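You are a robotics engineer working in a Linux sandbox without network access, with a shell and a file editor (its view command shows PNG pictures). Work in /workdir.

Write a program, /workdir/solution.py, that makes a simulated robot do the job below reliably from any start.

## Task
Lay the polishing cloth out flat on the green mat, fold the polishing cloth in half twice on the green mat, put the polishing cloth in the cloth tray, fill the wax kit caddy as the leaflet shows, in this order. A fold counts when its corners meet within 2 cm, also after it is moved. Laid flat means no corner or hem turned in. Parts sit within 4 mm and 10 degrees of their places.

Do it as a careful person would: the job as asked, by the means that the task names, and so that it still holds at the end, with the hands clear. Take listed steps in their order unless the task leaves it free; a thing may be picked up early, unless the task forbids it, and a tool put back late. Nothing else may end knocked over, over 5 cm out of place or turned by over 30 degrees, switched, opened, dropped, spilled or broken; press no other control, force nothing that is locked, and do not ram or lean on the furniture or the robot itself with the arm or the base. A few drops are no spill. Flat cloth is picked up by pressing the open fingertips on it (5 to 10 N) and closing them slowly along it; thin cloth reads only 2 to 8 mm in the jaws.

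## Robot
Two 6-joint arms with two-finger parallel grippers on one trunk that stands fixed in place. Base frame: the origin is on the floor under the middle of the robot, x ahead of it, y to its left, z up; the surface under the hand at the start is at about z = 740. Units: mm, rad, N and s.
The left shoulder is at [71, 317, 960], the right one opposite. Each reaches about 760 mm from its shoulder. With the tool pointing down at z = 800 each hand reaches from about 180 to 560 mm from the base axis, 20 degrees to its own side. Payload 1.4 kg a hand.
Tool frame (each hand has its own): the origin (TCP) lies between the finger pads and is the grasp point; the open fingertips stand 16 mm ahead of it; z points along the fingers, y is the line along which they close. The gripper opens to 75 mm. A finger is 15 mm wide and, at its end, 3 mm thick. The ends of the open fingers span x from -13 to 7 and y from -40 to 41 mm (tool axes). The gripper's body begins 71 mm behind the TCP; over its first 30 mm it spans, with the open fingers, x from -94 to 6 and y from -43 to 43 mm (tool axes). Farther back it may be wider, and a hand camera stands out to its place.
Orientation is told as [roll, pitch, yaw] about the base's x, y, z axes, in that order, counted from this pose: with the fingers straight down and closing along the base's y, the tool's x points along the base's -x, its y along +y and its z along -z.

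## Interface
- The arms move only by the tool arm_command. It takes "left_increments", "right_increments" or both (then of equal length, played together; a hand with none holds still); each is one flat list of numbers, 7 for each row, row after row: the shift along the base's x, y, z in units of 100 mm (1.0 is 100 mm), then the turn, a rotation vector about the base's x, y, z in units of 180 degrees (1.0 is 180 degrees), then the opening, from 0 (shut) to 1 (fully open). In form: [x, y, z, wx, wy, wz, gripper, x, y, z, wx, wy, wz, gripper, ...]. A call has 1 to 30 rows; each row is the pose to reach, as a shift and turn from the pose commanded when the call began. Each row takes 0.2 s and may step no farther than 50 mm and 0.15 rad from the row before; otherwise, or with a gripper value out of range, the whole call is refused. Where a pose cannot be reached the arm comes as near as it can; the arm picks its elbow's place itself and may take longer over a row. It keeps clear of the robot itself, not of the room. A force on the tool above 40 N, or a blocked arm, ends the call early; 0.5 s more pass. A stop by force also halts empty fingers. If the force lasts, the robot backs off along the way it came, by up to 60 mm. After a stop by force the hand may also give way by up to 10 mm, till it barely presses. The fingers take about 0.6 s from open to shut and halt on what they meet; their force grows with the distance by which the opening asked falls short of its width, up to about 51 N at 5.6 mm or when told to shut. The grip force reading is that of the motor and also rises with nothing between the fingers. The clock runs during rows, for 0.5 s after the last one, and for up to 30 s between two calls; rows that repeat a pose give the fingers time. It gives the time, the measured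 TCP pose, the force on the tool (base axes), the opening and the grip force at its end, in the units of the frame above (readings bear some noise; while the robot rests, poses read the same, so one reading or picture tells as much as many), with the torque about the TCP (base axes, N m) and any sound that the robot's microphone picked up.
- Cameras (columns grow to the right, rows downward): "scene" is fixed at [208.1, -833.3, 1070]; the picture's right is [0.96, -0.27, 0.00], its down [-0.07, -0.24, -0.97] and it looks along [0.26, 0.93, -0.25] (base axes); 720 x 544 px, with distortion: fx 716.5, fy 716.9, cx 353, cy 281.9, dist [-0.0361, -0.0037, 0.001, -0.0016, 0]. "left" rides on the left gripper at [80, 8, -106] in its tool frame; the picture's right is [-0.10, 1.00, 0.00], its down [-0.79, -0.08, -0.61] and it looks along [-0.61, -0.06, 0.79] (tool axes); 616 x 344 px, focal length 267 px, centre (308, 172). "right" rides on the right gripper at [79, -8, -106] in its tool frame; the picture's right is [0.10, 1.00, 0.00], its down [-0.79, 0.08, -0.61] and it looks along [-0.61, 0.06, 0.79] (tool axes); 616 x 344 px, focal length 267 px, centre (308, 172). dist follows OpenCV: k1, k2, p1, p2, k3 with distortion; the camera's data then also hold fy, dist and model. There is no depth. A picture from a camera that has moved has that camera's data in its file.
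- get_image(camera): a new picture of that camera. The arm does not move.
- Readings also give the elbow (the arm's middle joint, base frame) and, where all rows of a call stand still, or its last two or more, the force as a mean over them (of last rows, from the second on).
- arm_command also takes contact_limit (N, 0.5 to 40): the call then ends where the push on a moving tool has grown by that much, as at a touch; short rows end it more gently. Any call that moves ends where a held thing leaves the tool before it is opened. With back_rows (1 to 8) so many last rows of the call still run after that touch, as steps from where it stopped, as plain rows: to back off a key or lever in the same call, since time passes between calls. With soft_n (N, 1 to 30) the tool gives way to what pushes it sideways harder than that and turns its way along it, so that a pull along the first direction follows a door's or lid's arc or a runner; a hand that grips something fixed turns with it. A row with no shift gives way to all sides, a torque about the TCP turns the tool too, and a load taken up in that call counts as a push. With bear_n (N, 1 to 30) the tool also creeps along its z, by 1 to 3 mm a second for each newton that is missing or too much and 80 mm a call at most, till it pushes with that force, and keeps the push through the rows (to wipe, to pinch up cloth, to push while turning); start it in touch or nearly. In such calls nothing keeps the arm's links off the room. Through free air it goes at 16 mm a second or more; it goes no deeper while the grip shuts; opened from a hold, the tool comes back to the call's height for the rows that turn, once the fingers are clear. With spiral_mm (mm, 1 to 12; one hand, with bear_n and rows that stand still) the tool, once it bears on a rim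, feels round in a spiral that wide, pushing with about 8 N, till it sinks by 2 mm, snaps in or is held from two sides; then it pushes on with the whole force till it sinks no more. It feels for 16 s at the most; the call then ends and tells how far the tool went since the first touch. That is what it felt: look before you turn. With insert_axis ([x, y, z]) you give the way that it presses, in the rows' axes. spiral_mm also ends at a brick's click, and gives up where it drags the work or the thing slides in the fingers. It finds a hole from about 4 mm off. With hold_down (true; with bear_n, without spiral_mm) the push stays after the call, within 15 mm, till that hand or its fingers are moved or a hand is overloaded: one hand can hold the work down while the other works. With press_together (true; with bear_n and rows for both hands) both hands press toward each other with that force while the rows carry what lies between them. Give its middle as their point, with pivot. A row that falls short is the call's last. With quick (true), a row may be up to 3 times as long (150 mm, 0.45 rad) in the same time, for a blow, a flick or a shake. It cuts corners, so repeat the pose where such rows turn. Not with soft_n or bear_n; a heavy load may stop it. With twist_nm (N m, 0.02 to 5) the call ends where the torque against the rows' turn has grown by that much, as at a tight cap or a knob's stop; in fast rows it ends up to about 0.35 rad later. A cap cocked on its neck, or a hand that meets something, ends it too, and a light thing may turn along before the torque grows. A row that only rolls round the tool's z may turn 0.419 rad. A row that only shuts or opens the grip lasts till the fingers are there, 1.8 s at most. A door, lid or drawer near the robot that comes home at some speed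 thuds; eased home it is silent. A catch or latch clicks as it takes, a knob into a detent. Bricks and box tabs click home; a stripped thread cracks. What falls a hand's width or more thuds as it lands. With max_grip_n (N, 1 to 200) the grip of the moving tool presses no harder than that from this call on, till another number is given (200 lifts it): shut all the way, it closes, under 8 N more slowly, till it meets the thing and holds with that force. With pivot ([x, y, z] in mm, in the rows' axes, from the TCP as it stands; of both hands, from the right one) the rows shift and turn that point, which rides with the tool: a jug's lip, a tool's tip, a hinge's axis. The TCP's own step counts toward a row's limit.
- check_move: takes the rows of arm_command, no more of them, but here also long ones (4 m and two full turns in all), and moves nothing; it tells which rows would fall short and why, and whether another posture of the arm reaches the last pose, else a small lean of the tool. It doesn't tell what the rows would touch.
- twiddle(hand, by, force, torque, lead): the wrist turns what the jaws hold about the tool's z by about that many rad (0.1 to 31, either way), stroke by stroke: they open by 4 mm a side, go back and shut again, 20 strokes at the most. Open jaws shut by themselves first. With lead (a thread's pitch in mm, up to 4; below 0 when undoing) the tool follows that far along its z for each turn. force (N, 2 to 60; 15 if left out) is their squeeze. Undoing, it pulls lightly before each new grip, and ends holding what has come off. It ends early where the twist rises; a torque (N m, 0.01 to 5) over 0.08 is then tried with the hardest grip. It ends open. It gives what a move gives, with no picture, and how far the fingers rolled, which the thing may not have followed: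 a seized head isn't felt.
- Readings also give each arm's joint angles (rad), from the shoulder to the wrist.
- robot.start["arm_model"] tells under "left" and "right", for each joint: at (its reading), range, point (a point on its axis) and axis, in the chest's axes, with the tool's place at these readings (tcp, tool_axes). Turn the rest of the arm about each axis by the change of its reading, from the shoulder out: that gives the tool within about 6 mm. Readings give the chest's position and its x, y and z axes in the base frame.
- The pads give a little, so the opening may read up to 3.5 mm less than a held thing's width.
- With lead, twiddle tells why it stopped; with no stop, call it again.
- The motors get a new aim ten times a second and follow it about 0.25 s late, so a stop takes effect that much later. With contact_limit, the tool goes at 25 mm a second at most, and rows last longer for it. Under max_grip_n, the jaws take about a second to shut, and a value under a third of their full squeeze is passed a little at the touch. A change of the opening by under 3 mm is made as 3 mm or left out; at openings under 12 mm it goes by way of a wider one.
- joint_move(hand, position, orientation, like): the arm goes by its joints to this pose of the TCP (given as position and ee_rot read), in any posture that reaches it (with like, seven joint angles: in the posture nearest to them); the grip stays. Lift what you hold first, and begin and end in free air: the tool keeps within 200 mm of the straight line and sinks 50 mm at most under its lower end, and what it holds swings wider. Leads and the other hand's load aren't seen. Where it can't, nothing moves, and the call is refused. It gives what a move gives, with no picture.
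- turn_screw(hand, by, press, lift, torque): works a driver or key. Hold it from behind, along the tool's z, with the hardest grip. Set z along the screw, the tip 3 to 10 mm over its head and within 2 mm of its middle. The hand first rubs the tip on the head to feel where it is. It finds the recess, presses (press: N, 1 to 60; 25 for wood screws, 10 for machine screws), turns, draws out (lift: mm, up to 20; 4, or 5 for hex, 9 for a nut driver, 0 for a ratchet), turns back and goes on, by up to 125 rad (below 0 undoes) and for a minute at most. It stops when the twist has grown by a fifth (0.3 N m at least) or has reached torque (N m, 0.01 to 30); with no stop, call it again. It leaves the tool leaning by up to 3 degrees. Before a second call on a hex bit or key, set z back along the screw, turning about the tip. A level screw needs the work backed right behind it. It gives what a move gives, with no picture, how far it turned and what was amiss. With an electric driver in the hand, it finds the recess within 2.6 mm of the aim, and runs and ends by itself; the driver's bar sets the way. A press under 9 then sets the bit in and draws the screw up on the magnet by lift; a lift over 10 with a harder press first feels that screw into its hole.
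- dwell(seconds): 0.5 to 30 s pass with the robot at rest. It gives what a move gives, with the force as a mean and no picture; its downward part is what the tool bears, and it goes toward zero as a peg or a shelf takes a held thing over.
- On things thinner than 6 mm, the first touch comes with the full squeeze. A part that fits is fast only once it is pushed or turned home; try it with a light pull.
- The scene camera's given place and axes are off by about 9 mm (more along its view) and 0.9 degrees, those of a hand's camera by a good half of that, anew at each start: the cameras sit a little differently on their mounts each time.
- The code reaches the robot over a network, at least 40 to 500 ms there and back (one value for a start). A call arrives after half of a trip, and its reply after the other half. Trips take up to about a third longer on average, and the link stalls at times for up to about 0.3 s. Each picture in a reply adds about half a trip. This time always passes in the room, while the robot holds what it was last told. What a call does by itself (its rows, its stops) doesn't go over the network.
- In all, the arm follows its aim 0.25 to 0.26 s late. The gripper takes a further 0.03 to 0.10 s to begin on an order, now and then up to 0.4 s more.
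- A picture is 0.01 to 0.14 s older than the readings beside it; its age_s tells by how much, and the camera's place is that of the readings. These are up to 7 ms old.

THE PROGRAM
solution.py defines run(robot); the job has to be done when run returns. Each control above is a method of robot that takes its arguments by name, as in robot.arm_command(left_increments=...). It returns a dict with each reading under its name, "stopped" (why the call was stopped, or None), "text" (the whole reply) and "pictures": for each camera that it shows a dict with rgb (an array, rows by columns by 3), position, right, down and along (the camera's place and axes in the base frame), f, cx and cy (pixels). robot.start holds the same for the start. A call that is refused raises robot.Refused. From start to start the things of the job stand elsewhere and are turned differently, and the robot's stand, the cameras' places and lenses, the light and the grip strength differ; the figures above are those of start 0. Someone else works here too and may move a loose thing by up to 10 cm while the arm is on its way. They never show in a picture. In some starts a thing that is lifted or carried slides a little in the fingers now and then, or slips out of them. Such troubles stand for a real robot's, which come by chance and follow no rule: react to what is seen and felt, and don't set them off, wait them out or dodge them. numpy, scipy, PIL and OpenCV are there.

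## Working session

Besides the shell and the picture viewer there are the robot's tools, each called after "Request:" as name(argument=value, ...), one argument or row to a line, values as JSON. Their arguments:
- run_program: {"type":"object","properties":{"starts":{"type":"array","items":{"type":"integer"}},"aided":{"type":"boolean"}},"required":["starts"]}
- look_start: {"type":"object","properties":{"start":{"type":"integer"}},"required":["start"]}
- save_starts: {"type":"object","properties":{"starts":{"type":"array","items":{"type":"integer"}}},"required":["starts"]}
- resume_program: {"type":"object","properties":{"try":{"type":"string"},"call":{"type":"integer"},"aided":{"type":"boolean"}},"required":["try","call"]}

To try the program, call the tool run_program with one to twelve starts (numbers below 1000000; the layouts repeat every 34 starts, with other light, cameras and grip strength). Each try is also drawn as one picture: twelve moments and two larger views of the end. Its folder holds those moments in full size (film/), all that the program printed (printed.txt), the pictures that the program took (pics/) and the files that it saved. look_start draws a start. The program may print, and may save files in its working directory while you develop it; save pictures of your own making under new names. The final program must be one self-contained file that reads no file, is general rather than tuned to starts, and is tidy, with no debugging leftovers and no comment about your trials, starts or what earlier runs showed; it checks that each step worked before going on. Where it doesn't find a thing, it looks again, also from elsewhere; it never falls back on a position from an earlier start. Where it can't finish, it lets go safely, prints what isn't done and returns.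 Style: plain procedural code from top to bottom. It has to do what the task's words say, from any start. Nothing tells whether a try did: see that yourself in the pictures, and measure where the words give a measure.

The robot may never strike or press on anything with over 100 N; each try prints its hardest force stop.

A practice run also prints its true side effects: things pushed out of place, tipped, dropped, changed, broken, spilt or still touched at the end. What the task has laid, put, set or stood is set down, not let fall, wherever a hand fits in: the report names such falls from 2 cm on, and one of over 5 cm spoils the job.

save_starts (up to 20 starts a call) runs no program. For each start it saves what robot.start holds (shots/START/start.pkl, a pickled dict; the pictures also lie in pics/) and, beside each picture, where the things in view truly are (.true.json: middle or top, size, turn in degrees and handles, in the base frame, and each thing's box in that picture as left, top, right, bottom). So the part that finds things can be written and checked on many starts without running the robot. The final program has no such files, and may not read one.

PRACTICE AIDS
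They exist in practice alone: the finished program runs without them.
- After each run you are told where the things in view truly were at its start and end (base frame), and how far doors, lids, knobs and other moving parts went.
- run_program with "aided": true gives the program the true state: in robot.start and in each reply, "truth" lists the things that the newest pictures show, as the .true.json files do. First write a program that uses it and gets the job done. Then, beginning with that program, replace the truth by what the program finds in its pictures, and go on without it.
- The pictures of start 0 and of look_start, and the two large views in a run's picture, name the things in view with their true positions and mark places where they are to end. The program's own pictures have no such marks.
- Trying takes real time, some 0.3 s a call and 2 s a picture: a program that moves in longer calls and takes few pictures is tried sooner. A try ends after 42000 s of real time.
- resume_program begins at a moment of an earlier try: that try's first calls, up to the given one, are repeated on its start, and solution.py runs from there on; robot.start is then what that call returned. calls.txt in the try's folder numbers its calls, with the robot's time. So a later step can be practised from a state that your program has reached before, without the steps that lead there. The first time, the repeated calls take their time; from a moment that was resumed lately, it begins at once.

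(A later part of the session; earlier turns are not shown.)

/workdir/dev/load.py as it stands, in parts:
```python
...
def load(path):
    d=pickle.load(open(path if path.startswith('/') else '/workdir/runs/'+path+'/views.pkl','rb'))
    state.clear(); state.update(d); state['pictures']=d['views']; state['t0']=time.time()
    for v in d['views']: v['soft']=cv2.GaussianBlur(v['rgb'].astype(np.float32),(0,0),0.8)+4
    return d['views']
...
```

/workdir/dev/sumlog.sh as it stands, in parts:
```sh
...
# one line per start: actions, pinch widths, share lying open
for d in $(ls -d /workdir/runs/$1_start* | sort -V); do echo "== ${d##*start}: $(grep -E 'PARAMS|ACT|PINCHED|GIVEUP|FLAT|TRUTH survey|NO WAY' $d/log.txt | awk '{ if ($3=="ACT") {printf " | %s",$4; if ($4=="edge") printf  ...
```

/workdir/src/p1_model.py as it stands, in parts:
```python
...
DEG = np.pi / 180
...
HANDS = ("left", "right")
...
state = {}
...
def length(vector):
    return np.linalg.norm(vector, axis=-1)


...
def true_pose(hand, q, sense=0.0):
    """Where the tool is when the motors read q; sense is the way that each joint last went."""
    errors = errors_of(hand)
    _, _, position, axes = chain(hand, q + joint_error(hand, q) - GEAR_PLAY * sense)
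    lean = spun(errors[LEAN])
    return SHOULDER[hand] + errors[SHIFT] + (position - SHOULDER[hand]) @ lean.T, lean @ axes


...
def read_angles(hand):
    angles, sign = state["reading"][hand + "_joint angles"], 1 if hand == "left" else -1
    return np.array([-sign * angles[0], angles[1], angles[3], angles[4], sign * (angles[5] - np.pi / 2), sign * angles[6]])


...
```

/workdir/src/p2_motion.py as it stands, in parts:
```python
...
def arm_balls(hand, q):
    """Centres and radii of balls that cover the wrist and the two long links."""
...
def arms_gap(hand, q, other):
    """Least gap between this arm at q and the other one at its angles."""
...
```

```bash
cd /workdir; for s in 0 1 2 3 4 5 6 12; do echo "== $s"; grep -E "ACT|TRUTH|lay " runs/017_start$s/log.txt | awk '/ACT hem/{p=1} /ACT (corner|any|diag|fold)/{p=0} p' | sed -E 's/np.(float|int)64//g; s/array//g; s/^ *[0-9.]+ +[0-9]+ //; s/ top [0-9.]+//; s/\{.*//; s/, /,/g' | cut -c1-150; done | head -150
```

```text
== 0
ACT hem 300.0 [([116.1,179.2]),([-62.9, 56. ])] 
lay  sign 1 side -1.0 [ 0.  0.  0.  0.  0.  0. 20.] [np.False_,np.True_]
TRUTH hanging [[-173,-93,50],[-209,-137,358],[-224,116,375],[-241,116,140]] open 0.13 sides [313. 254. 236. 237.] diag [390. 335.]
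TRUTH held [[-83,-121,1],[203,-145,3],[171,111,9],[-18,104,1]] open 0.68 sides [287. 258. 189. 234.] diag [344. 333.]
TRUTH survey [[-83,-121,1],[202,-146,19],[183,112,7],[-18,104,1]] open 0.7 sides [287. 259. 201. 234.] diag [354. 334.]
ACT hem 360.0 [([ -47.9,-133.1]),([ 195.8,-155.7])] 
lay  sign 1 side -1.0 [0. 0. 0. 0. 0. 0. 0.] [np.False_,np.True_]
TRUTH hanging [[-188,159,306],[-188,-132,313],[-158,-121,32],[-168,121,17]] open 0.1 sides [291. 283. 243. 292.] diag [393. 390.]
TRUTH held [[180,158,10],[171,-132,21],[-78,-140,1],[-111,128,1]] open 0.81 sides [290. 250. 270. 293.] diag [394. 384.]
TRUTH survey [[185,157,1],[210,-142,-2],[-78,-140,1],[-110,128,1]] open 0.88 sides [300. 288. 270. 296.] diag [397. 419.]
ACT hem 300.0 [([-106.9,  91.9]),([ -82.2,-144.7])] 
lay  sign 1 side -1.0 [ 0.  0.  0.  0.  0.  0. 20.] [np.False_,np.True_]
TRUTH hanging [[-197,153,74],[-192,-165,76],[-226,-151,368],[-201,135,364]] open 0.12 sides [318. 294. 287. 291.] diag [424. 416.]
TRUTH held [[-64,148,1],[-46,-204,12],[240,-156,21],[215,141,23]] open 0.94 sides [353. 290. 298. 280.] diag [430. 433.]
TRUTH survey [[-64,148,1],[-46,-204,12],[244,-162,-2],[224,148,15]] open 0.95 sides [353. 293. 311. 288.] diag [437. 444.]
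ACT hem 360.0 [([-63.2,112.2]),([ -49.1,-170. ])] 
lay last sign -1 side -1.0 [0. 0. 0. 0. 0. 0. 0.] [(15),(0)]
TRUTH hanging [[226,156,310],[259,-156,329],[297,-163,39],[237,167,43]] open 0.13 sides [314. 293. 335. 267.] diag [425. 432.]
TRUTH held [[-115,164,1],[-129,-178,21],[150,-187,1],[153,167,11]] open 0.96 sides [343. 280. 354. 268.] diag [440. 446.]
TRUTH survey [[-117,167,1],[-125,-186,1],[150,-187,1],[153,167,11]] open 0.97 sides [353. 275. 354. 270.] diag [443. 449.]
== 1
ACT hem 300.0 [([ 65.7,163.8]),([-115.3,  88.3])] 
lay  sign 1 side -1.0 [  0.   0.   0.   0.  20.  70. 100.] [np.False_,np.True_]
TRUTH hanging [[-279,102,392],[-222,114,104],[-214,-95,57],[-238,-134,357]] open 0.13 sides [294. 214. 303. 242.] diag [394. 355.]
TRUTH held [[39,96,32],[-110,88,1],[-151,-76,2],[87,-132,1]] open 0.55 sides [152. 169. 245. 235.] diag [258. 295.]
TRUTH survey [[45,89,14],[-110,88,1],[-150,-76,2],[90,-132,1]] open 0.57 sides [156. 169. 246. 226.] diag [256. 297.]
ACT hem 360.0 [([-110. , -56.7]),([  88.7,-141.8])] 
lay  sign 1 side -1.0 [0. 0. 0. 0. 0. 0. 0.] [np.False_,np.True_]
TRUTH hanging [[35,88,33],[-110,88,1],[-144,-53,1],[78,-118,46]] open 0.54 sides [148. 145. 236. 211.] diag [230. 282.]
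TRUTH held [[-52,-47,1],[-71,201,1],[134,144,19],[118,-129,17]] open 0.66 sides [249. 214. 273. 189.] diag [267. 381.]
TRUTH survey [[-52,-47,1],[-71,201,1],[148,150,3],[142,-117,25]] open 0.72 sides [249. 225. 268. 208.] diag [281. 383.]
ACT hem 360.0 [([-33.7,195.8]),([139.6,161.8])] 
lay  sign 1 side 1.0 [0. 0. 0. 0. 0. 0. 0.] [np.False_,np.True_]
TRUTH survey [[-52,-47,1],[-15,215,1],[158,157,3],[108,-92,21]] open 0.65 sides [265. 182. 255. 167.] diag [293. 331.]
ACT hem 300.0 [([  9.1,159.6]),([134.9,136.8])] 
lay  sign 1 side 1.0 [ 0.  0.  0.  0. 10. 50. 80.] [np.False_,np.True_]
TRUTH hanging [[-251,58,72],[-236,83,361],[-202,-91,301],[-256,-108,78]] open 0.13 sides [290. 187. 230. 166.] diag [278. 342.]
TRUTH held [[-184,51,7],[114,87,10],[103,-68,1],[-172,-127,1]] open 0.61 sides [300. 156. 281. 179.] diag [311. 357.]
TRUTH survey [[-184,51,7],[125,77,1],[103,-81,4],[-171,-129,1]] open 0.63 sides [310. 160. 278. 181.] diag [316. 361.]
== 2
ACT hem 300.0 [([42.3,46.9]),([ 104.9,-166.2])] 
lay  sign -1 side 1.0 [ 0.  0.  0.  0. 20. 60. 60.] [np.True_,np.False_]
TRUTH hanging [[246,-138,381],[229,16,134],[254,126,191],[251,63,210]] open 0.15 sides [292. 126.  66. 264.] diag [325.  92.]
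TRUTH held [[-22,-144,120],[61,31,1],[28,143,1],[29,67,2]] open 0.25 sides [227. 117.  76. 247.] diag [315.  48.]
TRUTH survey [[-29,-139,1],[61,31,1],[28,143,3],[34,59,2]] open 0.35 sides [192. 117.  84. 208.] diag [288.  39.]
ACT hem 360.0 [([126.7,  5. ]),([ -61.1,-204.6])] 
lay  sign -1 side 1.0 [ 0.  0.  0.  0.  0. 20. 30.] [np.True_,np.False_]
TRUTH hanging [[217,132,20],[197,-196,102],[215,-152,343],[207,165,303]] open 0.17 sides [339. 246. 320. 285.] diag [430. 413.]
TRUTH held [[170,133,9],[76,-162,29],[-86,-136,59],[-117,171,18]] open 0.74 sides [310. 167. 311. 290.] diag [375. 385.]
TRUTH survey [[170,133,9],[76,-163,29],[-102,-159,30],[-122,169,1]] open 0.78 sides [311. 178. 330. 294.] diag [400. 388.]
ACT hem 360.0 [([168.3, 87.5]),([ 101.7,-131.9])] 
lay  sign -1 side 1.0 [0. 0. 0. 0. 0. 0. 0.] [np.True_,np.False_]
TRUTH hanging [[220,164,288],[209,-159,276],[224,-157,7],[217,143,26]] open 0.12 sides [323. 269. 301. 263.] diag [427. 392.]
TRUTH held [[-139,168,18],[-139,-171,9],[154,-150,9],[121,94,3]] open 0.79 sides [339. 294. 246. 271.] diag [432. 371.]
TRUTH survey [[-142,172,2],[-138,-171,1],[155,-150,9],[121,94,3]] open 0.86 sides [343. 294. 246. 274.] diag [438. 371.]
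ACT hem 300.0 [([129.3,100.1]),([ 155.7,-108.2])] 
lay  sign -1 side 1.0 [ 0.  0.  0.  0.  0. 40. 40.] [np.True_,np.False_]
TRUTH hanging [[193,85,83],[248,-111,126],[213,-148,387],[227,96,366]] open 0.16 sides [208. 266. 245. 285.] diag [384. 318.]
TRUTH held [[106,57,1],[121,-158,9],[-85,-149,109],[-80,98,92]] open 0.59 sides [216. 229. 248. 211.] diag [301. 336.]
TRUTH survey [[106,57,1],[121,-158,9],[-84,-159,17],[-129,92,9]] open 0.61 sides [216. 205. 255. 238.] diag [288. 354.]
== 3
ACT hem 300.0 [([137.2,171.8]),([-33. , 95.9])] 
lay  sign 1 side -1.0 [ 0.  0.  0.  0.  0. 10. 30.] [np.False_,np.True_]
TRUTH survey [[106,209,15],[-66,-9,1],[63,-212,5],[-62,103,9]] open 0.5 sides [278. 241. 339. 199.] diag [423. 112.]
ACT hem 300.0 [([ 58. ,177.4]),([-58.3, 88.1])] 
lay  sign 1 side -1.0 [ 0.  0.  0.  0.  0. 10. 30.] [np.False_,np.True_]
TRUTH hanging [[-188,103,378],[-103,88,142],[-198,-101,39],[-190,-132,386]] open 0.11 sides [251. 235. 348. 235.] diag [396. 340.]
TRUTH held [[204,98,16],[-14,65,1],[-120,-114,1],[178,-128,39]] open 0.7 sides [221. 208. 301. 229.] diag [387. 275.]
TRUTH survey [[237,118,10],[-14,65,1],[-120,-114,1],[228,-159,-2]] open 0.76 sides [257. 208. 351. 277.] diag [426. 330.]
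ACT hem 360.0 [([ 190.2,-130.4]),([ -72.8,-127.7])] 
lay  sign 1 side 1.0 [0. 0. 0. 0. 0. 0. 0.] [np.False_,np.True_]
TRUTH survey [[266,94,7],[-14,65,1],[-121,-120,2],[227,-168,-2]] open 0.78 sides [282. 214. 351. 265.] diag [442. 335.]
ACT hem 360.0 [([ 185. ,-126.2]),([ -76.3,-134.1])] 
lay  sign 1 side 1.0 [0. 0. 0. 0. 0. 0. 0.] [np.False_,np.True_]
TRUTH hanging [[-137,160,88],[-185,-83,29],[-187,-167,295],[-141,110,285]] open 0.12 sides [255. 279. 281. 203.] diag [390. 324.]
TRUTH held [[-56,167,11],[-146,-43,17],[110,-159,9],[218,116,-2]] open 0.73 sides [229. 281. 296. 279.] diag [366. 398.]
TRUTH survey [[-56,167,11],[-146,-43,17],[111,-158,8],[227,132,-2]] open 0.74 sides [229. 282. 312. 285.] diag [365. 412.]
== 4
ACT hem 360.0 [([111.3,177.9]),([-59.7, 50.4])] 
lay  sign 1 side -1.0 [0. 0. 0. 0. 0. 0. 0.] [np.False_,np.True_]
TRUTH hanging [[-189,-150,2],[-185,-151,312],[-174,109,286],[-198,60,24]] open 0.12 sides [310. 262. 268. 211.] diag [385. 357.]
TRUTH held [[-123,-143,7],[173,-146,12],[169,113,1],[-72,37,2]] open 0.73 sides [296. 259. 253. 187.] diag [388. 306.]
TRUTH survey [[-123,-143,7],[164,-150,7],[169,120,7],[-72,37,2]] open 0.73 sides [287. 270. 255. 187.] diag [393. 301.]
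ACT hem 360.0 [([ -88.7,-146.9]),([ 158.9,-157.1])] 
lay  sign 1 side -1.0 [0. 0. 0. 0. 0. 0. 0.] [np.False_,np.True_]
TRUTH hanging [[-180,129,345],[-188,-143,323],[-159,-50,51],[-180,168,55]] open 0.1 sides [273. 289. 219. 293.] diag [345. 411.]
TRUTH held [[174,129,45],[179,-136,26],[-81,-75,11],[-84,167,1]] open 0.8 sides [266. 267. 242. 264.] diag [328. 402.]
TRUTH survey [[211,160,-2],[203,-141,1],[-81,-75,11],[-84,167,1]] open 0.86 sides [301. 292. 242. 295.] diag [375. 421.]
ACT hem 300.0 [([-86.7,132. ]),([-90.5,-86.4])] 
lay  sign 1 side -1.0 [ 0.  0.  0.  0.  0. 10. 30.] [np.False_,np.True_]
TRUTH survey [[211,160,-2],[203,-141,1],[-77,-71,4],[-77,163,1]] open 0.83 sides [301. 289. 234. 288.] diag [369. 413.]
ACT hem 300.0 [([-79.5,127.3]),([-48.5,-94.2])] 
lay  sign 1 side -1.0 [ 0.  0.  0.  0.  0. 10. 30.] [np.False_,np.True_]
TRUTH hanging [[-154,63,118],[-143,-124,172],[-229,-143,354],[-180,118,364]] open 0.16 sides [195. 202. 266. 253.] diag [322. 311.]
TRUTH held [[3,104,1],[42,-96,4],[193,-177,22],[219,122,11]] open 0.53 sides [204. 172. 300. 217.] diag [340. 281.]
TRUTH survey [[3,104,1],[42,-97,3],[213,-182,7],[216,115,1]] open 0.55 sides [205. 191. 297. 213.] diag [355. 274.]
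ACT hem 300.0 [([198.3,129. ]),([ 39.3,113.1])] 
lay  sign 1 side -1.0 [ 0.  0.  0.  0.  0. 40. 50.] [np.False_,np.True_]
TRUTH survey [[3,104,1],[42,-97,3],[213,-182,7],[216,115,1]] open 0.55 sides [205. 191. 297. 213.] diag [355. 274.]
== 5
ACT hem 300.0 [([132.8,163.4]),([-47.3, 68.9])] 
lay  sign 1 side -1.0 [ 0.  0.  0.  0.  0. 10. 30.] [np.False_,np.True_]
TRUTH hanging [[-175,-50,64],[-189,-130,397],[-216,106,357],[-167,-11,136]] open 0.12 sides [343. 241. 255.  82.] diag [334. 288.]
TRUTH held [[-60,-74,7],[200,-123,39],[172,107,2],[-6,22,2]] open 0.59 sides [267. 235. 197. 110.] diag [294. 255.]
TRUTH survey [[-58,-78,6],[186,-143,2],[188,122,12],[-6,22,2]] open 0.62 sides [253. 265. 218. 113.] diag [317. 253.]
ACT hem 360.0 [([-22.7,-89.3]),([ 191.8,-148.7])] 
lay  sign 1 side -1.0 [0. 0. 0. 0. 0. 0. 0.] [np.False_,np.True_]
TRUTH survey [[-53,-77,1],[181,-147,5],[189,121,13],[-6,22,2]] open 0.61 sides [244. 268. 219. 110.] diag [313. 252.]
ACT hem 360.0 [([-17. ,-88.3]),([ 190.7,-150.6])] 
lay  sign 1 side -1.0 [0. 0. 0. 0. 0. 0. 0.] [np.False_,np.True_]
TRUTH hanging [[-172,144,306],[-180,-116,332],[-191,-68,44],[-154,109,26]] open 0.08 sides [261. 292. 182. 283.] diag [338. 381.]
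TRUTH held [[192,142,3],[174,-115,29],[-86,-89,1],[-101,117,1]] open 0.75 sides [259. 263. 207. 294.] diag [361. 361.]
TRUTH survey [[196,157,-2],[204,-129,2],[-84,-90,1],[-98,118,1]] open 0.8 sides [286. 291. 208. 297.] diag [373. 390.]
ACT hem 360.0 [([153.8,151.9]),([-60.4,123.7])] 
lay  sign 1 side -1.0 [0. 0. 0. 0. 0. 0. 0.] [np.False_,np.True_]
TRUTH hanging [[-193,144,297],[-126,110,1],[-208,-166,6],[-188,-137,319]] open 0.15 sides [305. 288. 315. 282.] diag [425. 407.]
TRUTH held [[196,134,-2],[-138,98,4],[-115,-193,2],[176,-142,20]] open 0.92 sides [336. 292. 296. 278.] diag [451. 396.]
TRUTH survey [[196,141,-2],[-138,98,4],[-115,-194,2],[228,-136,16]] open 0.98 sides [337. 293. 348. 279.] diag [457. 435.]
ACT hem 360.0 [([ 200.9,-148.1]),([ -77.1,-186.5])] 
lay last sign 1 side 1.0 [40. 30.  0.  0.  0.  0.  0.] [(0.0),(15)]
TRUTH survey [[196,141,-2],[-138,98,4],[-115,-194,2],[228,-136,16]] open 0.98 sides [337. 293. 348. 279.] diag [457. 435.]
== 6
ACT hem 300.0 [([-81.1,182.2]),([104.8, 59. ])] 
lay  sign -1 side 1.0 [ 0.  0.  0.  0.  0. 40. 50.] [np.True_,np.False_]
TRUTH hanging [[224,110,388],[240,-76,136],[219,-92,22],[224,-135,367]] open 0.11 sides [314. 117. 348. 246.] diag [418. 239.]
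TRUTH held [[-41,116,148],[111,-66,1],[225,-76,4],[-45,-144,129]] open 0.42 sides [279. 114. 305. 261.] diag [358. 216.]
TRUTH survey [[-14,86,19],[111,-65,1],[227,-76,-2],[-9,-116,29]] open 0.47 sides [197. 117. 241. 202.] diag [291. 133.]
ACT hem 300.0 [([176.4,-87.5]),([ -11.6,-115.9])] 
lay  sign -1 side 1.0 [ 0.  0.  0.  0.  0. 30. 40.] [np.True_,np.False_]
TRUTH hanging [[166,-91,182],[189,119,95],[265,109,339],[223,-112,389]] open 0.14 sides [228. 256. 230. 216.] diag [273. 375.]
TRUTH held [[52,-101,7],[42,141,1],[-130,137,3],[-140,-117,46]] open 0.56 sides [242. 172. 258. 197.] diag [300. 319.]
TRUTH survey [[52,-101,7],[42,141,1],[-126,134,1],[-87,-70,9]] open 0.53 sides [242. 168. 208. 142.] diag [295. 247.]
== 12
ACT hem 360.0 [([-45.7,-71.4]),([ 110.7,-199.6])] 
lay  sign 1 side -1.0 [0. 0. 0. 0. 0. 0. 0.] [np.False_,np.True_]
TRUTH survey [[108,215,27],[-67,-49,13],[121,-237,15],[-51,32,1]] open 0.44 sides [317. 266. 320. 244.] diag [452.  83.]
ACT hem 300.0 [([118.9,179.9]),([-22.1, 55.7])] 
lay  sign 1 side -1.0 [ 0.  0.  0.  0.  0. 40. 70.] [np.False_,np.True_]
TRUTH hanging [[-211,111,390],[-203,54,97],[-158,-120,46],[-183,-142,389]] open 0.1 sides [299. 187. 345. 255.] diag [418. 352.]
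TRUTH held [[140,105,26],[-21,108,50],[-97,-115,1],[158,-142,30]] open 0.66 sides [163. 241. 258. 248.] diag [324. 308.]
TRUTH survey [[140,103,18],[-21,108,50],[-97,-115,1],[163,-147,4]] open 0.67 sides [164. 241. 262. 251.] diag [322. 318.]
ACT hem 360.0 [([-54.9,-99.5]),([ 166.2,-160.8])] 
lay  sign 1 side -1.0 [0. 0. 0. 0. 0. 0. 0.] [np.False_,np.True_]
TRUTH hanging [[136,99,13],[-35,105,43],[-87,-93,1],[150,-137,69]] open 0.61 sides [174. 209. 250. 243.] diag [295. 306.]
TRUTH held [[-69,-90,1],[-11,216,-1],[181,163,8],[172,-146,25]] open 0.69 sides [311. 199. 310. 249.] diag [356. 406.]
TRUTH survey [[-69,-90,1],[-11,216,-1],[172,165,3],[185,-137,16]] open 0.71 sides [311. 190. 303. 259.] diag [351. 404.]
ACT hem 360.0 [([178. ,138.3]),([ 148.2,-133. ])] 
lay  sign 1 side 1.0 [0. 0. 0. 0. 0. 0. 0.] [np.False_,np.True_]
TRUTH hanging [[-182,-141,104],[-205,98,44],[-211,101,297],[-160,-133,301]] open 0.18 sides [247. 253. 240. 198.] diag [311. 348.]
```

```bash
cd /workdir
cd dev; cat > g1.py <<'EOF'
from load import *
rows=[]
for p in sorted(glob.glob('/workdir/runs/01[67]_start*')):
    load(p+'/views.pkl')
    for aims,r,o in state['calls']:
        state['reading']=r
        q={h:read_angles(h) for h in HANDS}
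        meet='meet the other' in r['text'] or 'near the other' in r['text']
        ga=arms_gap('left',aims['left'],aims['right']); gr=arms_gap('left',q['left'],q['right'])
        # flawless-model gap
        keep=state['estimate'].copy(); state['estimate']=np.zeros_like(keep)
        g0=arms_gap('left',aims['left'],aims['right']); g0r=arms_gap('left',q['left'],q['right']); state['estimate']=keep
        if meet or g0<45: rows.append((p[-11:],r['time_s'],meet,round(float(ga)),round(float(gr)),round(float(g0)),round(float(g0r)),np.round(r['left_position']),np.round(r['right_position'])))
for r in rows: print(*r)
EOF
python3 g1.py | head -70; grep -h "meet the robot" ../runs/017_start*/log.txt | grep -v TEXT | cut -c1-330 | head; cat fake.py t7.py
```

```text
/016_start3 440.5 False 43 43 35 35 [347. 147. 814.] [479. 170. 839.]
/016_start3 442.1 False 41 42 35 34 [347. 146. 779.] [475. 169. 804.]
/016_start3 445.6 False 41 42 35 35 [347. 146. 768.] [473. 170. 786.]
/016_start3 451.2 False 22 26 14 21 [355. 143. 767.] [467. 200. 785.]
/016_start3 454.1 True 19 21 11 13 [355. 142. 768.] [461. 204. 790.]
/017_start0 283.4 False 32 36 40 44 [396. -26. 810.] [635. -56. 807.]
/017_start0 291.9 False 37 40 45 48 [392.  -8. 776.] [630. -41. 772.]
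/017_start1 233.6 False 44 49 42 46 [562. -40. 812.] [ 383. -125.  804.]
/017_start1 238.8 False 40 44 36 42 [553. -35. 760.] [ 381. -123.  762.]
/017_start1 243.6 False 36 43 33 41 [555. -34. 760.] [ 391. -134.  762.]
/017_start1 245.3 False 47 44 45 42 [552. -39. 778.] [ 392. -140.  780.]
/017_start1 295.1 True 54 59 51 55 [ 381. -256.  819.] [ 584. -340.  804.]
/017_start1 307.3 True 49 52 46 54 [ 373. -258.  770.] [ 581. -322.  769.]
/017_start1 309.7 True 79 43 75 44 [ 372. -256.  780.] [ 574. -319.  804.]
/017_start1 360.7 False 30 32 34 34 [455. -12. 831.] [636. -48. 814.]
/017_start1 362.0 False 32 30 35 31 [454. -12. 796.] [631. -49. 777.]
/017_start1 365.8 False 40 44 43 49 [425.  11. 762.] [613. -55. 754.]
/017_start1 371.9 False 39 43 45 49 [440. -22. 810.] [642. -62. 805.]
/017_start1 375.1 False 39 45 45 50 [439. -22. 812.] [643. -63. 805.]
/017_start1 378.0 False 41 45 45 51 [440. -22. 884.] [639. -66. 869.]
/017_start1 442.8 False 31 28 32 29 [492. -39. 843.] [622. -69. 804.]
/017_start1 444.1 False 34 32 35 33 [488. -37. 807.] [624. -68. 774.]
/017_start1 457.0 False 33 43 33 43 [488. -35. 771.] [620. -74. 768.]
017_start12 271.7 True 40 43 47 49 [ 390. -246.  826.] [ 610. -310.  810.]
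017_start12 281.9 True 36 47 43 54 [ 375. -252.  776.] [ 606. -291.  774.]
017_start12 283.7 True 88 45 89 47 [ 375. -252.  788.] [ 599. -289.  816.]
017_start12 384.0 False 45 50 45 49 [378. -50. 804.] [ 361. -295.  803.]
/017_start2 143.6 False 36 37 26 26 [375. 189. 805.] [444.  -3. 813.]
/017_start2 144.6 False 37 35 26 25 [375. 189. 774.] [443.  -2. 782.]
/017_start2 147.8 False 44 35 33 24 [373. 188. 760.] [440.  -4. 762.]
/017_start2 151.6 False 44 36 33 26 [358. 185. 761.] [441.  -2. 762.]
/017_start2 152.9 False 35 38 25 28 [356. 186. 782.] [440.  -5. 783.]
/017_start2 161.8 True -87 25 -88 14 [302. 234. 882.] [300.  47. 884.]
/017_start2 163.8 False 25 25 14 14 [302. 233. 883.] [300.  46. 884.]
/017_start2 165.7 False 26 27 16 17 [302. 234. 958.] [300.  44. 960.]
/017_start2 304.8 False 2 29 -3 24 [230. 276. 781.] [243.  20. 789.]
/017_start2 316.8 False 29 30 24 25 [229. 278. 781.] [245.  22. 788.]
/017_start2 318.7 False 34 34 29 28 [229. 278. 857.] [240.  12. 860.]
/017_start2 351.1 False 39 47 30 37 [497. 240. 808.] [431.  31. 810.]
/017_start2 352.1 False 42 49 32 38 [497. 240. 777.] [429.  32. 777.]
/017_start2 355.2 False 52 46 42 36 [496. 242. 758.] [427.  34. 762.]
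/017_start2 358.6 False 51 47 40 37 [488. 248. 760.] [426.  35. 763.]
/017_start2 359.9 False 40 51 30 41 [473. 245. 780.] [410.  33. 778.]
/017_start2 369.0 False 41 49 38 39 [213. 277. 785.] [206.  38. 785.]
/017_start2 371.2 False 49 59 39 50 [211. 284. 783.] [201.  25. 785.]
/017_start2 373.0 False 47 61 38 56 [209. 284. 859.] [200.  18. 854.]
/017_start2 408.6 False 53 77 44 67 [434. 254. 780.] [457.  30. 780.]
/017_start2 417.8 True -64 39 -64 25 [258. 252. 848.] [254.  37. 851.]
/017_start2 419.8 False 39 39 25 26 [258. 252. 849.] [254.  36. 851.]
/017_start2 421.7 False 39 39 26 26 [260. 251. 926.] [255.  35. 927.]
017_start22 35.9 False 27 28 26 29 [308. 345. 950.] [ 320.  263. 1036.]
017_start27 247.9 False 40 43 38 41 [556. 164. 807.] [421.  37. 807.]
017_start27 249.1 False 39 42 37 40 [556. 163. 776.] [421.  38. 776.]
017_start27 256.4 False 44 36 41 34 [553. 162. 759.] [428.  30. 762.]
017_start27 257.8 False 32 37 30 35 [553. 162. 777.] [430.  26. 778.]
017_start27 260.1 False 32 36 30 33 [553. 162. 779.] [432.  26. 780.]
017_start27 262.2 False 32 33 30 31 [552. 164. 852.] [434.  26. 854.]
017_start27 284.3 False 40 43 38 40 [560. 156. 806.] [428.  37. 807.]
017_start27 285.4 False 39 42 37 39 [559. 157. 774.] [428.  37. 776.]
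017_start27 294.3 False 34 37 32 34 [552. 158. 772.] [441.  27. 778.]
017_start27 305.9 False 47 30 42 25 [667.  79. 768.] [665. -99. 772.]
017_start27 308.8 False 47 39 42 34 [670.  88. 768.] [ 671. -105.  772.]
/017_start3 236.0 True 28 51 22 40 [585. 319. 808.] [452. 205. 868.]
/017_start3 237.2 True 42 49 38 37 [586. 318. 808.] [452. 205. 869.]
/017_start3 238.2 True 77 50 74 39 [586. 318. 809.] [452. 205. 868.]
/017_start3 244.9 True 47 56 42 52 [572. 317. 772.] [401. 249. 801.]
/017_start3 255.2 True 19 56 14 52 [581. 319. 789.] [400. 252. 804.]
/017_start3 348.0 False 27 28 37 36 [505. 328. 804.] [364. 257. 834.]
/017_start3 349.4 False 29 27 36 36 [507. 328. 774.] [363. 259. 805.]
/017_start3 353.4 False 41 30 42 37 [505. 328. 761.] [358. 257. 785.]
 304.8  1887   left 23 rows to [221.4 280.5 764. ] off [ 0.7 -4.2 18.5] F [1.0, -2.4, 0.8] w 1.7  [('right hand out of reach, approached as far as the arm can', "row 22 (row 22: the arm would meet the robot's body; short by 14.0 mm and 0.105 rad)")]
 304.8  1887   right 23 rows to [222.1   5.4 764. ] off [17.8  4.9 26.9] F [-1.1, -3.9, -0.4] w 2.6  [('right hand out of reach, approached as far as the arm can', "row 22 (row 22: the arm would meet the robot's body; short by 14.0 mm and 0.105 rad)")]
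 369.0  2206   left 23 rows to [191.3 281.3 764. ] off [12.9 -3.8 22.1] F [0.1, -2.7, -1.8] w 2.0  [('left hand out of reach, approached as far as the arm can', "row 22 (row 22: the arm would meet the robot's body; short by 9.0 mm and 0.035 rad)"), ('right hand out of reach, approached as far as the arm can', "row 22 (row 22: th
 369.0  2206   right 23 rows to [192.   12.8 764. ] off [10.6 13.1 20.3] F [-0.2, 0.4, 0.7] w 1.7  [('left hand out of reach, approached as far as the arm can', "row 22 (row 22: the arm would meet the robot's body; short by 9.0 mm and 0.035 rad)"), ('right hand out of reach, approached as far as the arm can', "row 22 (row 22: th
 335.2  2086   right 4 rows to [ 331.4 -113.5  762.3] off [-6.8  1.7  0.9] F [-1.1, -3.3, 16.3] w 38.4  [('right hand out of reach, approached as far as the arm can', "row 4 (row 4: the arm would meet the robot's body; short by 9.0 mm and 0.035 rad)")]
 335.2  2086   left 4 rows to [519.3 -84.5 761.6] off [-6.2 -0.  -1.5] F [-3.2, 4.2, 11.1] w 39.8  [('right hand out of reach, approached as far as the arm can', "row 4 (row 4: the arm would meet the robot's body; short by 9.0 mm and 0.035 rad)")]
 336.3  2098   right 13 rows to [329.3 -94.1 762.3] off [ -4.3 -17.6   0.2] F [-2.4, -2.9, 15.4] w 34.3  [('right hand out of reach, approached as far as the arm can', "row 1 (row 1: the arm would meet the robot's body; short by 13.0 mm and 0.052 rad)")]
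 336.3  2098   left 13 rows to [527.1 -66.6 761.6] off [-15.3 -19.3  -2.8] F [-6.7, 6.8, 16.3] w 36.0  [('right hand out of reach, approached as far as the arm can', "row 1 (row 1: the arm would meet the robot's body; short by 13.0 mm and 0.052 rad)")]
 337.1  2105   right 12 rows to [329.3 -94.1 762.3] off [ -4.2 -16.4   0.4] F [-3.2, -2.9, 15.1] w 30.3  [('right hand out of reach, approached as far as the arm can', "row 1 (row 1: the arm would meet the robot's body; short by 15.0 mm and 0.052 rad)")]
 337.1  2105   left 12 rows to [527.1 -66.6 761.6] off [-15.1 -18.5  -3.8] F [-6.7, 5.8, 21.5] w 32.3  [('right hand out of reach, approached as far as the arm can', "row 1 (row 1: the arm would meet the robot's body; short by 15.0 mm and 0.052 rad)")]
# a kinematic stand-in for the robot: checks rows and lets plans be tried without the simulator
from load import *
class Refused(Exception): pass
class Fake:
    Refused=Refused
    def __init__(s,start):
        s.start=start; s.t=0; s.pose={h:chain(h,state['aim'][h])[2:] for h in HANDS}; s.w={h:75. for h in HANDS}; s.calls=0
    def reading(s):
        r={'stopped':None,'text':'','time_s':s.t}
        for h in HANDS:
            q=solve_chain(h,*s.pose[h]); sg=1 if h=='left' else -1
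            assert not np.isnan(q).any()
            q=q-FRICTION_LAG*state['sense'][h]-state['push'][h]*yielding(h,state['goal'][h])
            r[h+'_joint angles']=[-sg*q[0],q[1],0,q[2],q[3],sg*q[4]+np.pi/2,sg*q[5]]; r[h+'_grip_width']=max(s.w[h],2.5); r[h+'_force']=[0,0,0]
        return r
    def arm_command(s,**k):
        for h in HANDS:
            if h+'_increments' in k:
                rows=np.reshape(k[h+'_increments'],(-1,7)); assert len(rows)<=30
                p0,R0=s.pose[h]; p,R=p0,R0
                for r in rows:
                    p2=p0+r[:3]*100; R2=spun(r[3:6]*np.pi)@R0
                    if length(p2-p)>50 or length(turn_between(R,R2))>0.15: raise Refused('step')
                    p,R=p2,R2
                s.pose[h]=(p,R); s.w[h]=rows[-1,6]*75; n=len(rows)
        s.t+=0.2*n+0.8; s.calls+=1
        return s.reading()
    def dwell(s,seconds): return s.reading()
    def get_image(s,camera): return {'pictures':{},'truth':[]}
def fake_world(lay,base='006_start3'):
    V=load(base)
    start=pickle.load(open(f'/workdir/shots/{lay}/start.pkl','rb'))
    start['truth']=[{'name':k,'centre':v} for k,v in LAYOUTS[lay].items() if k!='caddy yaw']
    state['holding']={}; state['pictures']=[]; state['push']={h:0. for h in HANDS}; state['layout']=lay
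    errors_of('mat')[:]=[*(np.array(LAYOUTS[lay]['cloth tray'])+(0,355)),0]
    for h,sg in (('left',1),('right',-1)):
        state['goal'][h]=state['aim'][h]=np.array([sg*0.75,-0.15,1.65,1.35,0,0]); state['sense'][h]=np.zeros(6)
    state['robot']=Fake(start); state['reading']=state['robot'].reading(); state['parts']={}; state['fixtures']={}
    true_room(); state['floor']=870
    def look(hand):
        v={"hand":hand,"rgb":V[0]['rgb'],"q":read_angles(hand),"sense":read_sense(hand),"opening":jaw_width(hand),"f":V[0]['f'],"centre":V[0]['centre'],'number':0}
        place_view(v); state['pictures'].append(v); return v
    S.look=look; S.register_on_mat=lambda *a:True
from fake import *
def poly(c):
    c=np.array(list(c)+[c[0]],float)
    if cv2.contourArea(c.astype(np.float32),True)<0: c=c[::-1]
    return from_local('mat',np.vstack([np.linspace(a,b,int(length(b-a)/2),endpoint=False) for a,b in zip(c,c[1:])]))
def rect(x0,x1,y0,y1): return poly([[x0,y0],[x1,y0],[x1,y1],[x0,y1]])
for lay in [int(a) for a in sys.argv[1:]]:
    fake_world(lay); out=[]; state.update({"rounds": 1, "inset": 40, "hem inset": 44, "bite": 24., "fold bite": 28., "misses":0,"laid toward":1})
    S.cloth_truth=lambda *a:None; lines=[]; S.log=lambda *w: lines.append(w)
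    m=errors_of('mat')[:2]
    def attempt(name,f):
        if os.environ.get("ONLY") and name not in os.environ["ONLY"].split(","): return
        lines.clear(); S.cloth_outline=lambda v:None; survey_cloth(); t=time.time(); t0=state['robot'].t
        try: r=f()
        except GiveUp as e: r='FAIL %s'%e; state['holding'].clear()
        out.append('%s %s sim %.0f cpu %.1f %s'%(name,r,state['robot'].t-t0,time.time()-t,' '.join(str([np.round(x,1).tolist() if isinstance(x,(float,np.ndarray)) else x for x in w]) for w in lines if w[0] in('PINCHED','BEYOND','lay','draw out','ACT fold','ACT fold2','shifts')).replace('np.float64','').replace("'",'')[:330]))
    def tip(o,xy): return min(tips_of(o),key=lambda t:length(to_local('mat',t['xy'])-xy))
    def pair(o,a,b,w,depth,last,diag=False):
        p=plan_pair(o,tip(o,a),tip(o,b),w,diag)
        return 'NO PLAN' if p is None else lay_by_pair(p,depth,last)
    e=np.clip(340-m[0],-90,-30)
    o=poly([[e-8,212],[e+170,-120],[e+110,-240],[e-10,-140]])
    attempt('draw',lambda:draw_out(tip(o,(e+110,-240))))
    attempt('diag',lambda:pair(o,(e-8,212),(e+110,-240),469,232,False,True))
    sg=1 if m[0]>365 else -1; tr=np.clip(335-m[0],-165,-100) if sg>0 else 140
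    o=poly([[tr+sg*230,228],[tr,36],[tr+sg*35,-6],[tr,-48],[tr+sg*230,-240]])
    attempt('short L',lambda:pair(o,(tr+sg*230,228),(tr,36),300,360,False))
    attempt('short R',lambda:pair(o,(tr+sg*230,-240),(tr,-48),300,360,False))
    o=rect(*sorted((tr,tr+sg*340)),-150,150)
    attempt('rot L',lambda:pair(o,(-200,150),(200,150),360,300,False))
    attempt('rot R',lambda:pair(o,(-200,-150),(200,-150),360,300,False))
    o=rect(*sorted((tr,tr+sg*300)),-180,180)
    attempt('clean',lambda:pair(o,(tr,180),(tr,-180),360,300,True))
    o=rect(-150,150,-180,180)
    attempt('near',lambda:pair(o,(-150,180),(-150,-180),360,300,True))
    attempt('far',lambda:pair(o,(150,180),(150,-180),360,300,True))
    attempt('fold1',lambda:fold_lengthwise(o))
    c=np.clip(335-m[0],-150,10); dy=-np.clip(m[1]/8,-20,20)
    attempt('fold2',lambda:fold_crosswise(rect(c,c+150,-180+dy,180+dy)))
    y=np.clip(-60-m[1],-170,-55)-10
    attempt('stow',lambda:stow(rect(c,c+150,y,y+180)))
    print(lay,m,*out,sep='\n   ')Exception ignored on flushing sys.stdout:
BrokenPipeError: [Errno 32] Broken pipe
```

```bash
cd /workdir/dev; cat > g2.py <<'EOF'
from load import *
names=['hand','wrist','wk','knuckle','elbow','f1','f2','f3','upper']+['tip','fin','rootB','rootF','bodyB','bodyF']*2+['stick','cam']
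def balls(name,angles):
    pairs = np.array([[0, 12, -2, 16], [-15, 18, -30, 22], [-48, 20, -56, 24], [-10, 20, -58, 22], [-72, 22, -85, 27], [-22, 22, -85, 27]], float)
    hb = np.vstack([pairs, pairs * (1, -1, 1, 1), [[45, 0, -112, 13], [86, 0, -112, 26]]])
    c,r=arm_balls(name,angles); p,a=true_pose(name,angles)
    return np.vstack([c,p+hb[:,:3]@a.T]),np.r_[r,hb[:,3]]
for p in sorted(glob.glob('/workdir/runs/01[67]_start*')):
    load(p+'/views.pkl'); state['estimate']=np.zeros_like(state['estimate']); last=-99
    for aims,r,o in state['calls']:
        state['reading']=r
        q={h:read_angles(h) for h in HANDS}
        if 'meet the other' in r['text']:
            if r['time_s']-last>8:
                (a,ra),(b,rb)=balls('left',q['left']),balls('right',q['right'])
                g=length(a[:,None]-b)-ra[:,None]-rb; o=np.argsort(g.ravel())[:4]
                print(p[-11:],r['time_s'],[(names[i//len(b)],names[i%len(b)],int(g.ravel()[i])) for i in o],'w',r['left_grip_width'],r['right_grip_width'],(q['left']/DEG).round(),(q['right']/DEG).round())
            last=r['time_s']
        if "meet the robot" in r['text']:
            for h in HANDS:
                if any(k.startswith(h) and 'reach' in k for k in r):
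                    a,ra=balls(h,q[h]); o=np.argsort(a[:,0]-ra)[:4]
                    print('BODY',p[-11:],r['time_s'],h,(q[h]/DEG).round(),[(names[i],a[i].round().tolist()) for i in o])
EOF
python3 g2.py 2>&1 | cut -c1-260 | head -50
```

```text
/016_start3 454.1 [('bodyB', 'bodyF', 13), ('bodyB', 'bodyB', 20), ('rootB', 'bodyF', 22), ('bodyB', 'wrist', 23)] w 2.2 0.0 [-32.  20. 141. -12.  15.  26.] [47. 74. 39. 28. 27. 31.]
/017_start1 295.1 [('wrist', 'elbow', 54), ('wk', 'elbow', 56), ('rootB', 'cam', 62), ('bodyB', 'cam', 66)] w 50.0 40.0 [-62.  71.  37.  32.  12.  15.] [-4. 66. 43. 58. -2. -7.]
/017_start1 307.3 [('bodyB', 'cam', 53), ('rootB', 'cam', 55), ('wk', 'elbow', 59), ('wrist', 'elbow', 64)] w 2.2 1.9 [-63.  76.  37.  29.  13.  15.] [-2. 70. 43. 56. -3. -9.]
017_start12 271.7 [('wrist', 'elbow', 49), ('wk', 'elbow', 49), ('wrist', 'f1', 59), ('rootB', 'cam', 62)] w 49.9 35.6 [-61.  69.  38.  33.  16.  23.] [-1. 64. 45. 51. -1. -8.]
017_start12 281.9 [('wk', 'elbow', 54), ('rootB', 'cam', 59), ('bodyB', 'cam', 61), ('wrist', 'elbow', 61)] w 2.2 1.1 [-63.  74.  40.  28.  17.  24.] [  1.  67.  47.  48.  -2. -10.]
/017_start2 161.8 [('bodyB', 'bodyB', 13), ('bodyB', 'bodyB', 14), ('bodyB', 'bodyB', 19), ('hand', 'bodyB', 36)] w 2.0 3.3 [-25.  -8. 135.  40.   1. -61.] [60. 30. 88. 48. -2. 44.]
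BODY /017_start2 304.8 right [66. 55. 72. 74.  2. 72.] [('upper', [113.0, -183.0, 1035.0]), ('elbow', [157.0, -84.0, 1110.0]), ('f1', [181.0, -31.0, 1085.0]), ('bodyB', [191.0, 80.0, 870.0])]
BODY /017_start2 369.0 left [ 10.  -6. 162.  23.  -2.  80.] [('elbow', [52.0, 299.0, 1222.0]), ('upper', [66.0, 301.0, 1091.0]), ('f1', [90.0, 305.0, 1173.0]), ('f2', [128.0, 312.0, 1123.0])]
BODY /017_start2 369.0 right [68. 41. 95. 43.  3. 20.] [('upper', [100.0, -202.0, 1060.0]), ('elbow', [133.0, -122.0, 1160.0]), ('f1', [153.0, -73.0, 1127.0]), ('f2', [173.0, -24.0, 1093.0])]
/017_start2 417.8 [('bodyB', 'bodyB', 24), ('bodyB', 'bodyB', 33), ('bodyB', 'bodyB', 38), ('bodyB', 'bodyB', 40)] w 1.7 2.3 [-23. -11. 146.  37.  -2. -62.] [63. 36. 86. 54. -2. 21.]
/017_start3 236.0 [('f2', 'bodyB', 40), ('f1', 'wrist', 47), ('f3', 'bodyB', 56), ('f1', 'bodyB', 57)] w 49.9 36.6 [ -2.  66.  41.  68.  -1. -81.] [ 55.  63.  43.  32. -16. -25.]
/017_start3 255.2 [('elbow', 'wk', 52), ('elbow', 'wrist', 53), ('f1', 'wrist', 60), ('f1', 'wk', 65)] w 40.6 40.0 [ -2.  67.  43.  66.  -1. -81.] [ 61.  67.  50.  19. -17. -26.]
/017_start3 423.4 [('f2', 'wrist', 31), ('f1', 'wk', 31), ('f2', 'wk', 31), ('f1', 'wrist', 35)] w 40.0 40.0 [-25.  69.  43.  30. -10. -13.] [ 51.  42.  87.  34. -17. -63.]
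/017_start4 309.1 [('bodyB', 'wrist', 41), ('bodyB', 'bodyB', 42), ('bodyB', 'wrist', 44), ('bodyB', 'bodyB', 45)] w 39.8 39.8 [-48.  27. 103.  41.  -7. -45.] [ 35.  17. 130.  30.  -1.  54.]
/017_start5 364.2 [('wk', 'wrist', 38), ('wk', 'wk', 41), ('cam', 'bodyB', 44), ('wrist', 'wrist', 45)] w 38.1 36.9 [-38.  69.  40.  33.  22.  27.] [ 28.  29. 104.  47.   3. -25.]
/017_start6 303.6 [('bodyB', 'bodyB', 45), ('bodyB', 'bodyB', 48), ('bodyB', 'bodyB', 66), ('wrist', 'wrist', 71)] w 3.1 1.7 [-46.  11. 115.  52.   0. -71.] [ 44.   6. 123.  39.   1.  48.]
BODY /017_start6 335.2 right [ 36.  23. 135.   1.  -7. -26.] [('upper', [118.0, -258.0, 1082.0]), ('elbow', [159.0, -228.0, 1203.0]), ('f1', [189.0, -206.0, 1152.0]), ('cam', [198.0, -136.0, 831.0])]
BODY /017_start6 336.3 right [ 36.  23. 135.   1.  -7. -26.] [('upper', [118.0, -258.0, 1081.0]), ('elbow', [160.0, -227.0, 1203.0]), ('f1', [189.0, -206.0, 1151.0]), ('cam', [198.0, -136.0, 830.0])]
BODY /017_start6 337.1 right [ 36.  23. 135.   1.  -6. -27.] [('upper', [118.0, -258.0, 1081.0]), ('elbow', [160.0, -227.0, 1203.0]), ('f1', [189.0, -206.0, 1151.0]), ('cam', [198.0, -135.0, 831.0])]
BODY /017_start6 338.4 right [ 36.  23. 135.   0.  -6. -27.] [('upper', [118.0, -258.0, 1082.0]), ('elbow', [159.0, -227.0, 1203.0]), ('f1', [188.0, -206.0, 1152.0]), ('cam', [199.0, -133.0, 831.0])]
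/017_start6 350.2 [('cam', 'bodyB', -7), ('cam', 'bodyB', 15), ('cam', 'hand', 22), ('cam', 'wrist', 28)] w 1.7 2.0 [-45.  35. 113.  62.   2.  95.] [ 56.  21. 128.  39.   3.  34.]
BODY /017_start6 350.2 left [-45.  35. 113.  62.   2.  95.] [('upper', [128.0, 232.0, 1068.0]), ('elbow', [182.0, 178.0, 1175.0]), ('cam', [180.0, -0.0, 879.0]), ('f1', [214.0, 146.0, 1131.0])]
BODY /017_start6 350.2 right [ 56.  21. 128.  39.   3.  34.] [('upper', [98.0, -243.0, 1083.0]), ('elbow', [125.0, -203.0, 1206.0]), ('f1', [150.0, -167.0, 1161.0]), ('f2', [175.0, -130.0, 1116.0])]
/017_start9 346.4 [('wrist', 'bodyB', 11), ('bodyB', 'bodyB', 25), ('bodyB', 'rootB', 25), ('hand', 'bodyB', 26)] w 2.8 2.0 [-29.  36.  49.  83.  12. -55.] [46. 25. 63. 70. -2. 24.]
```

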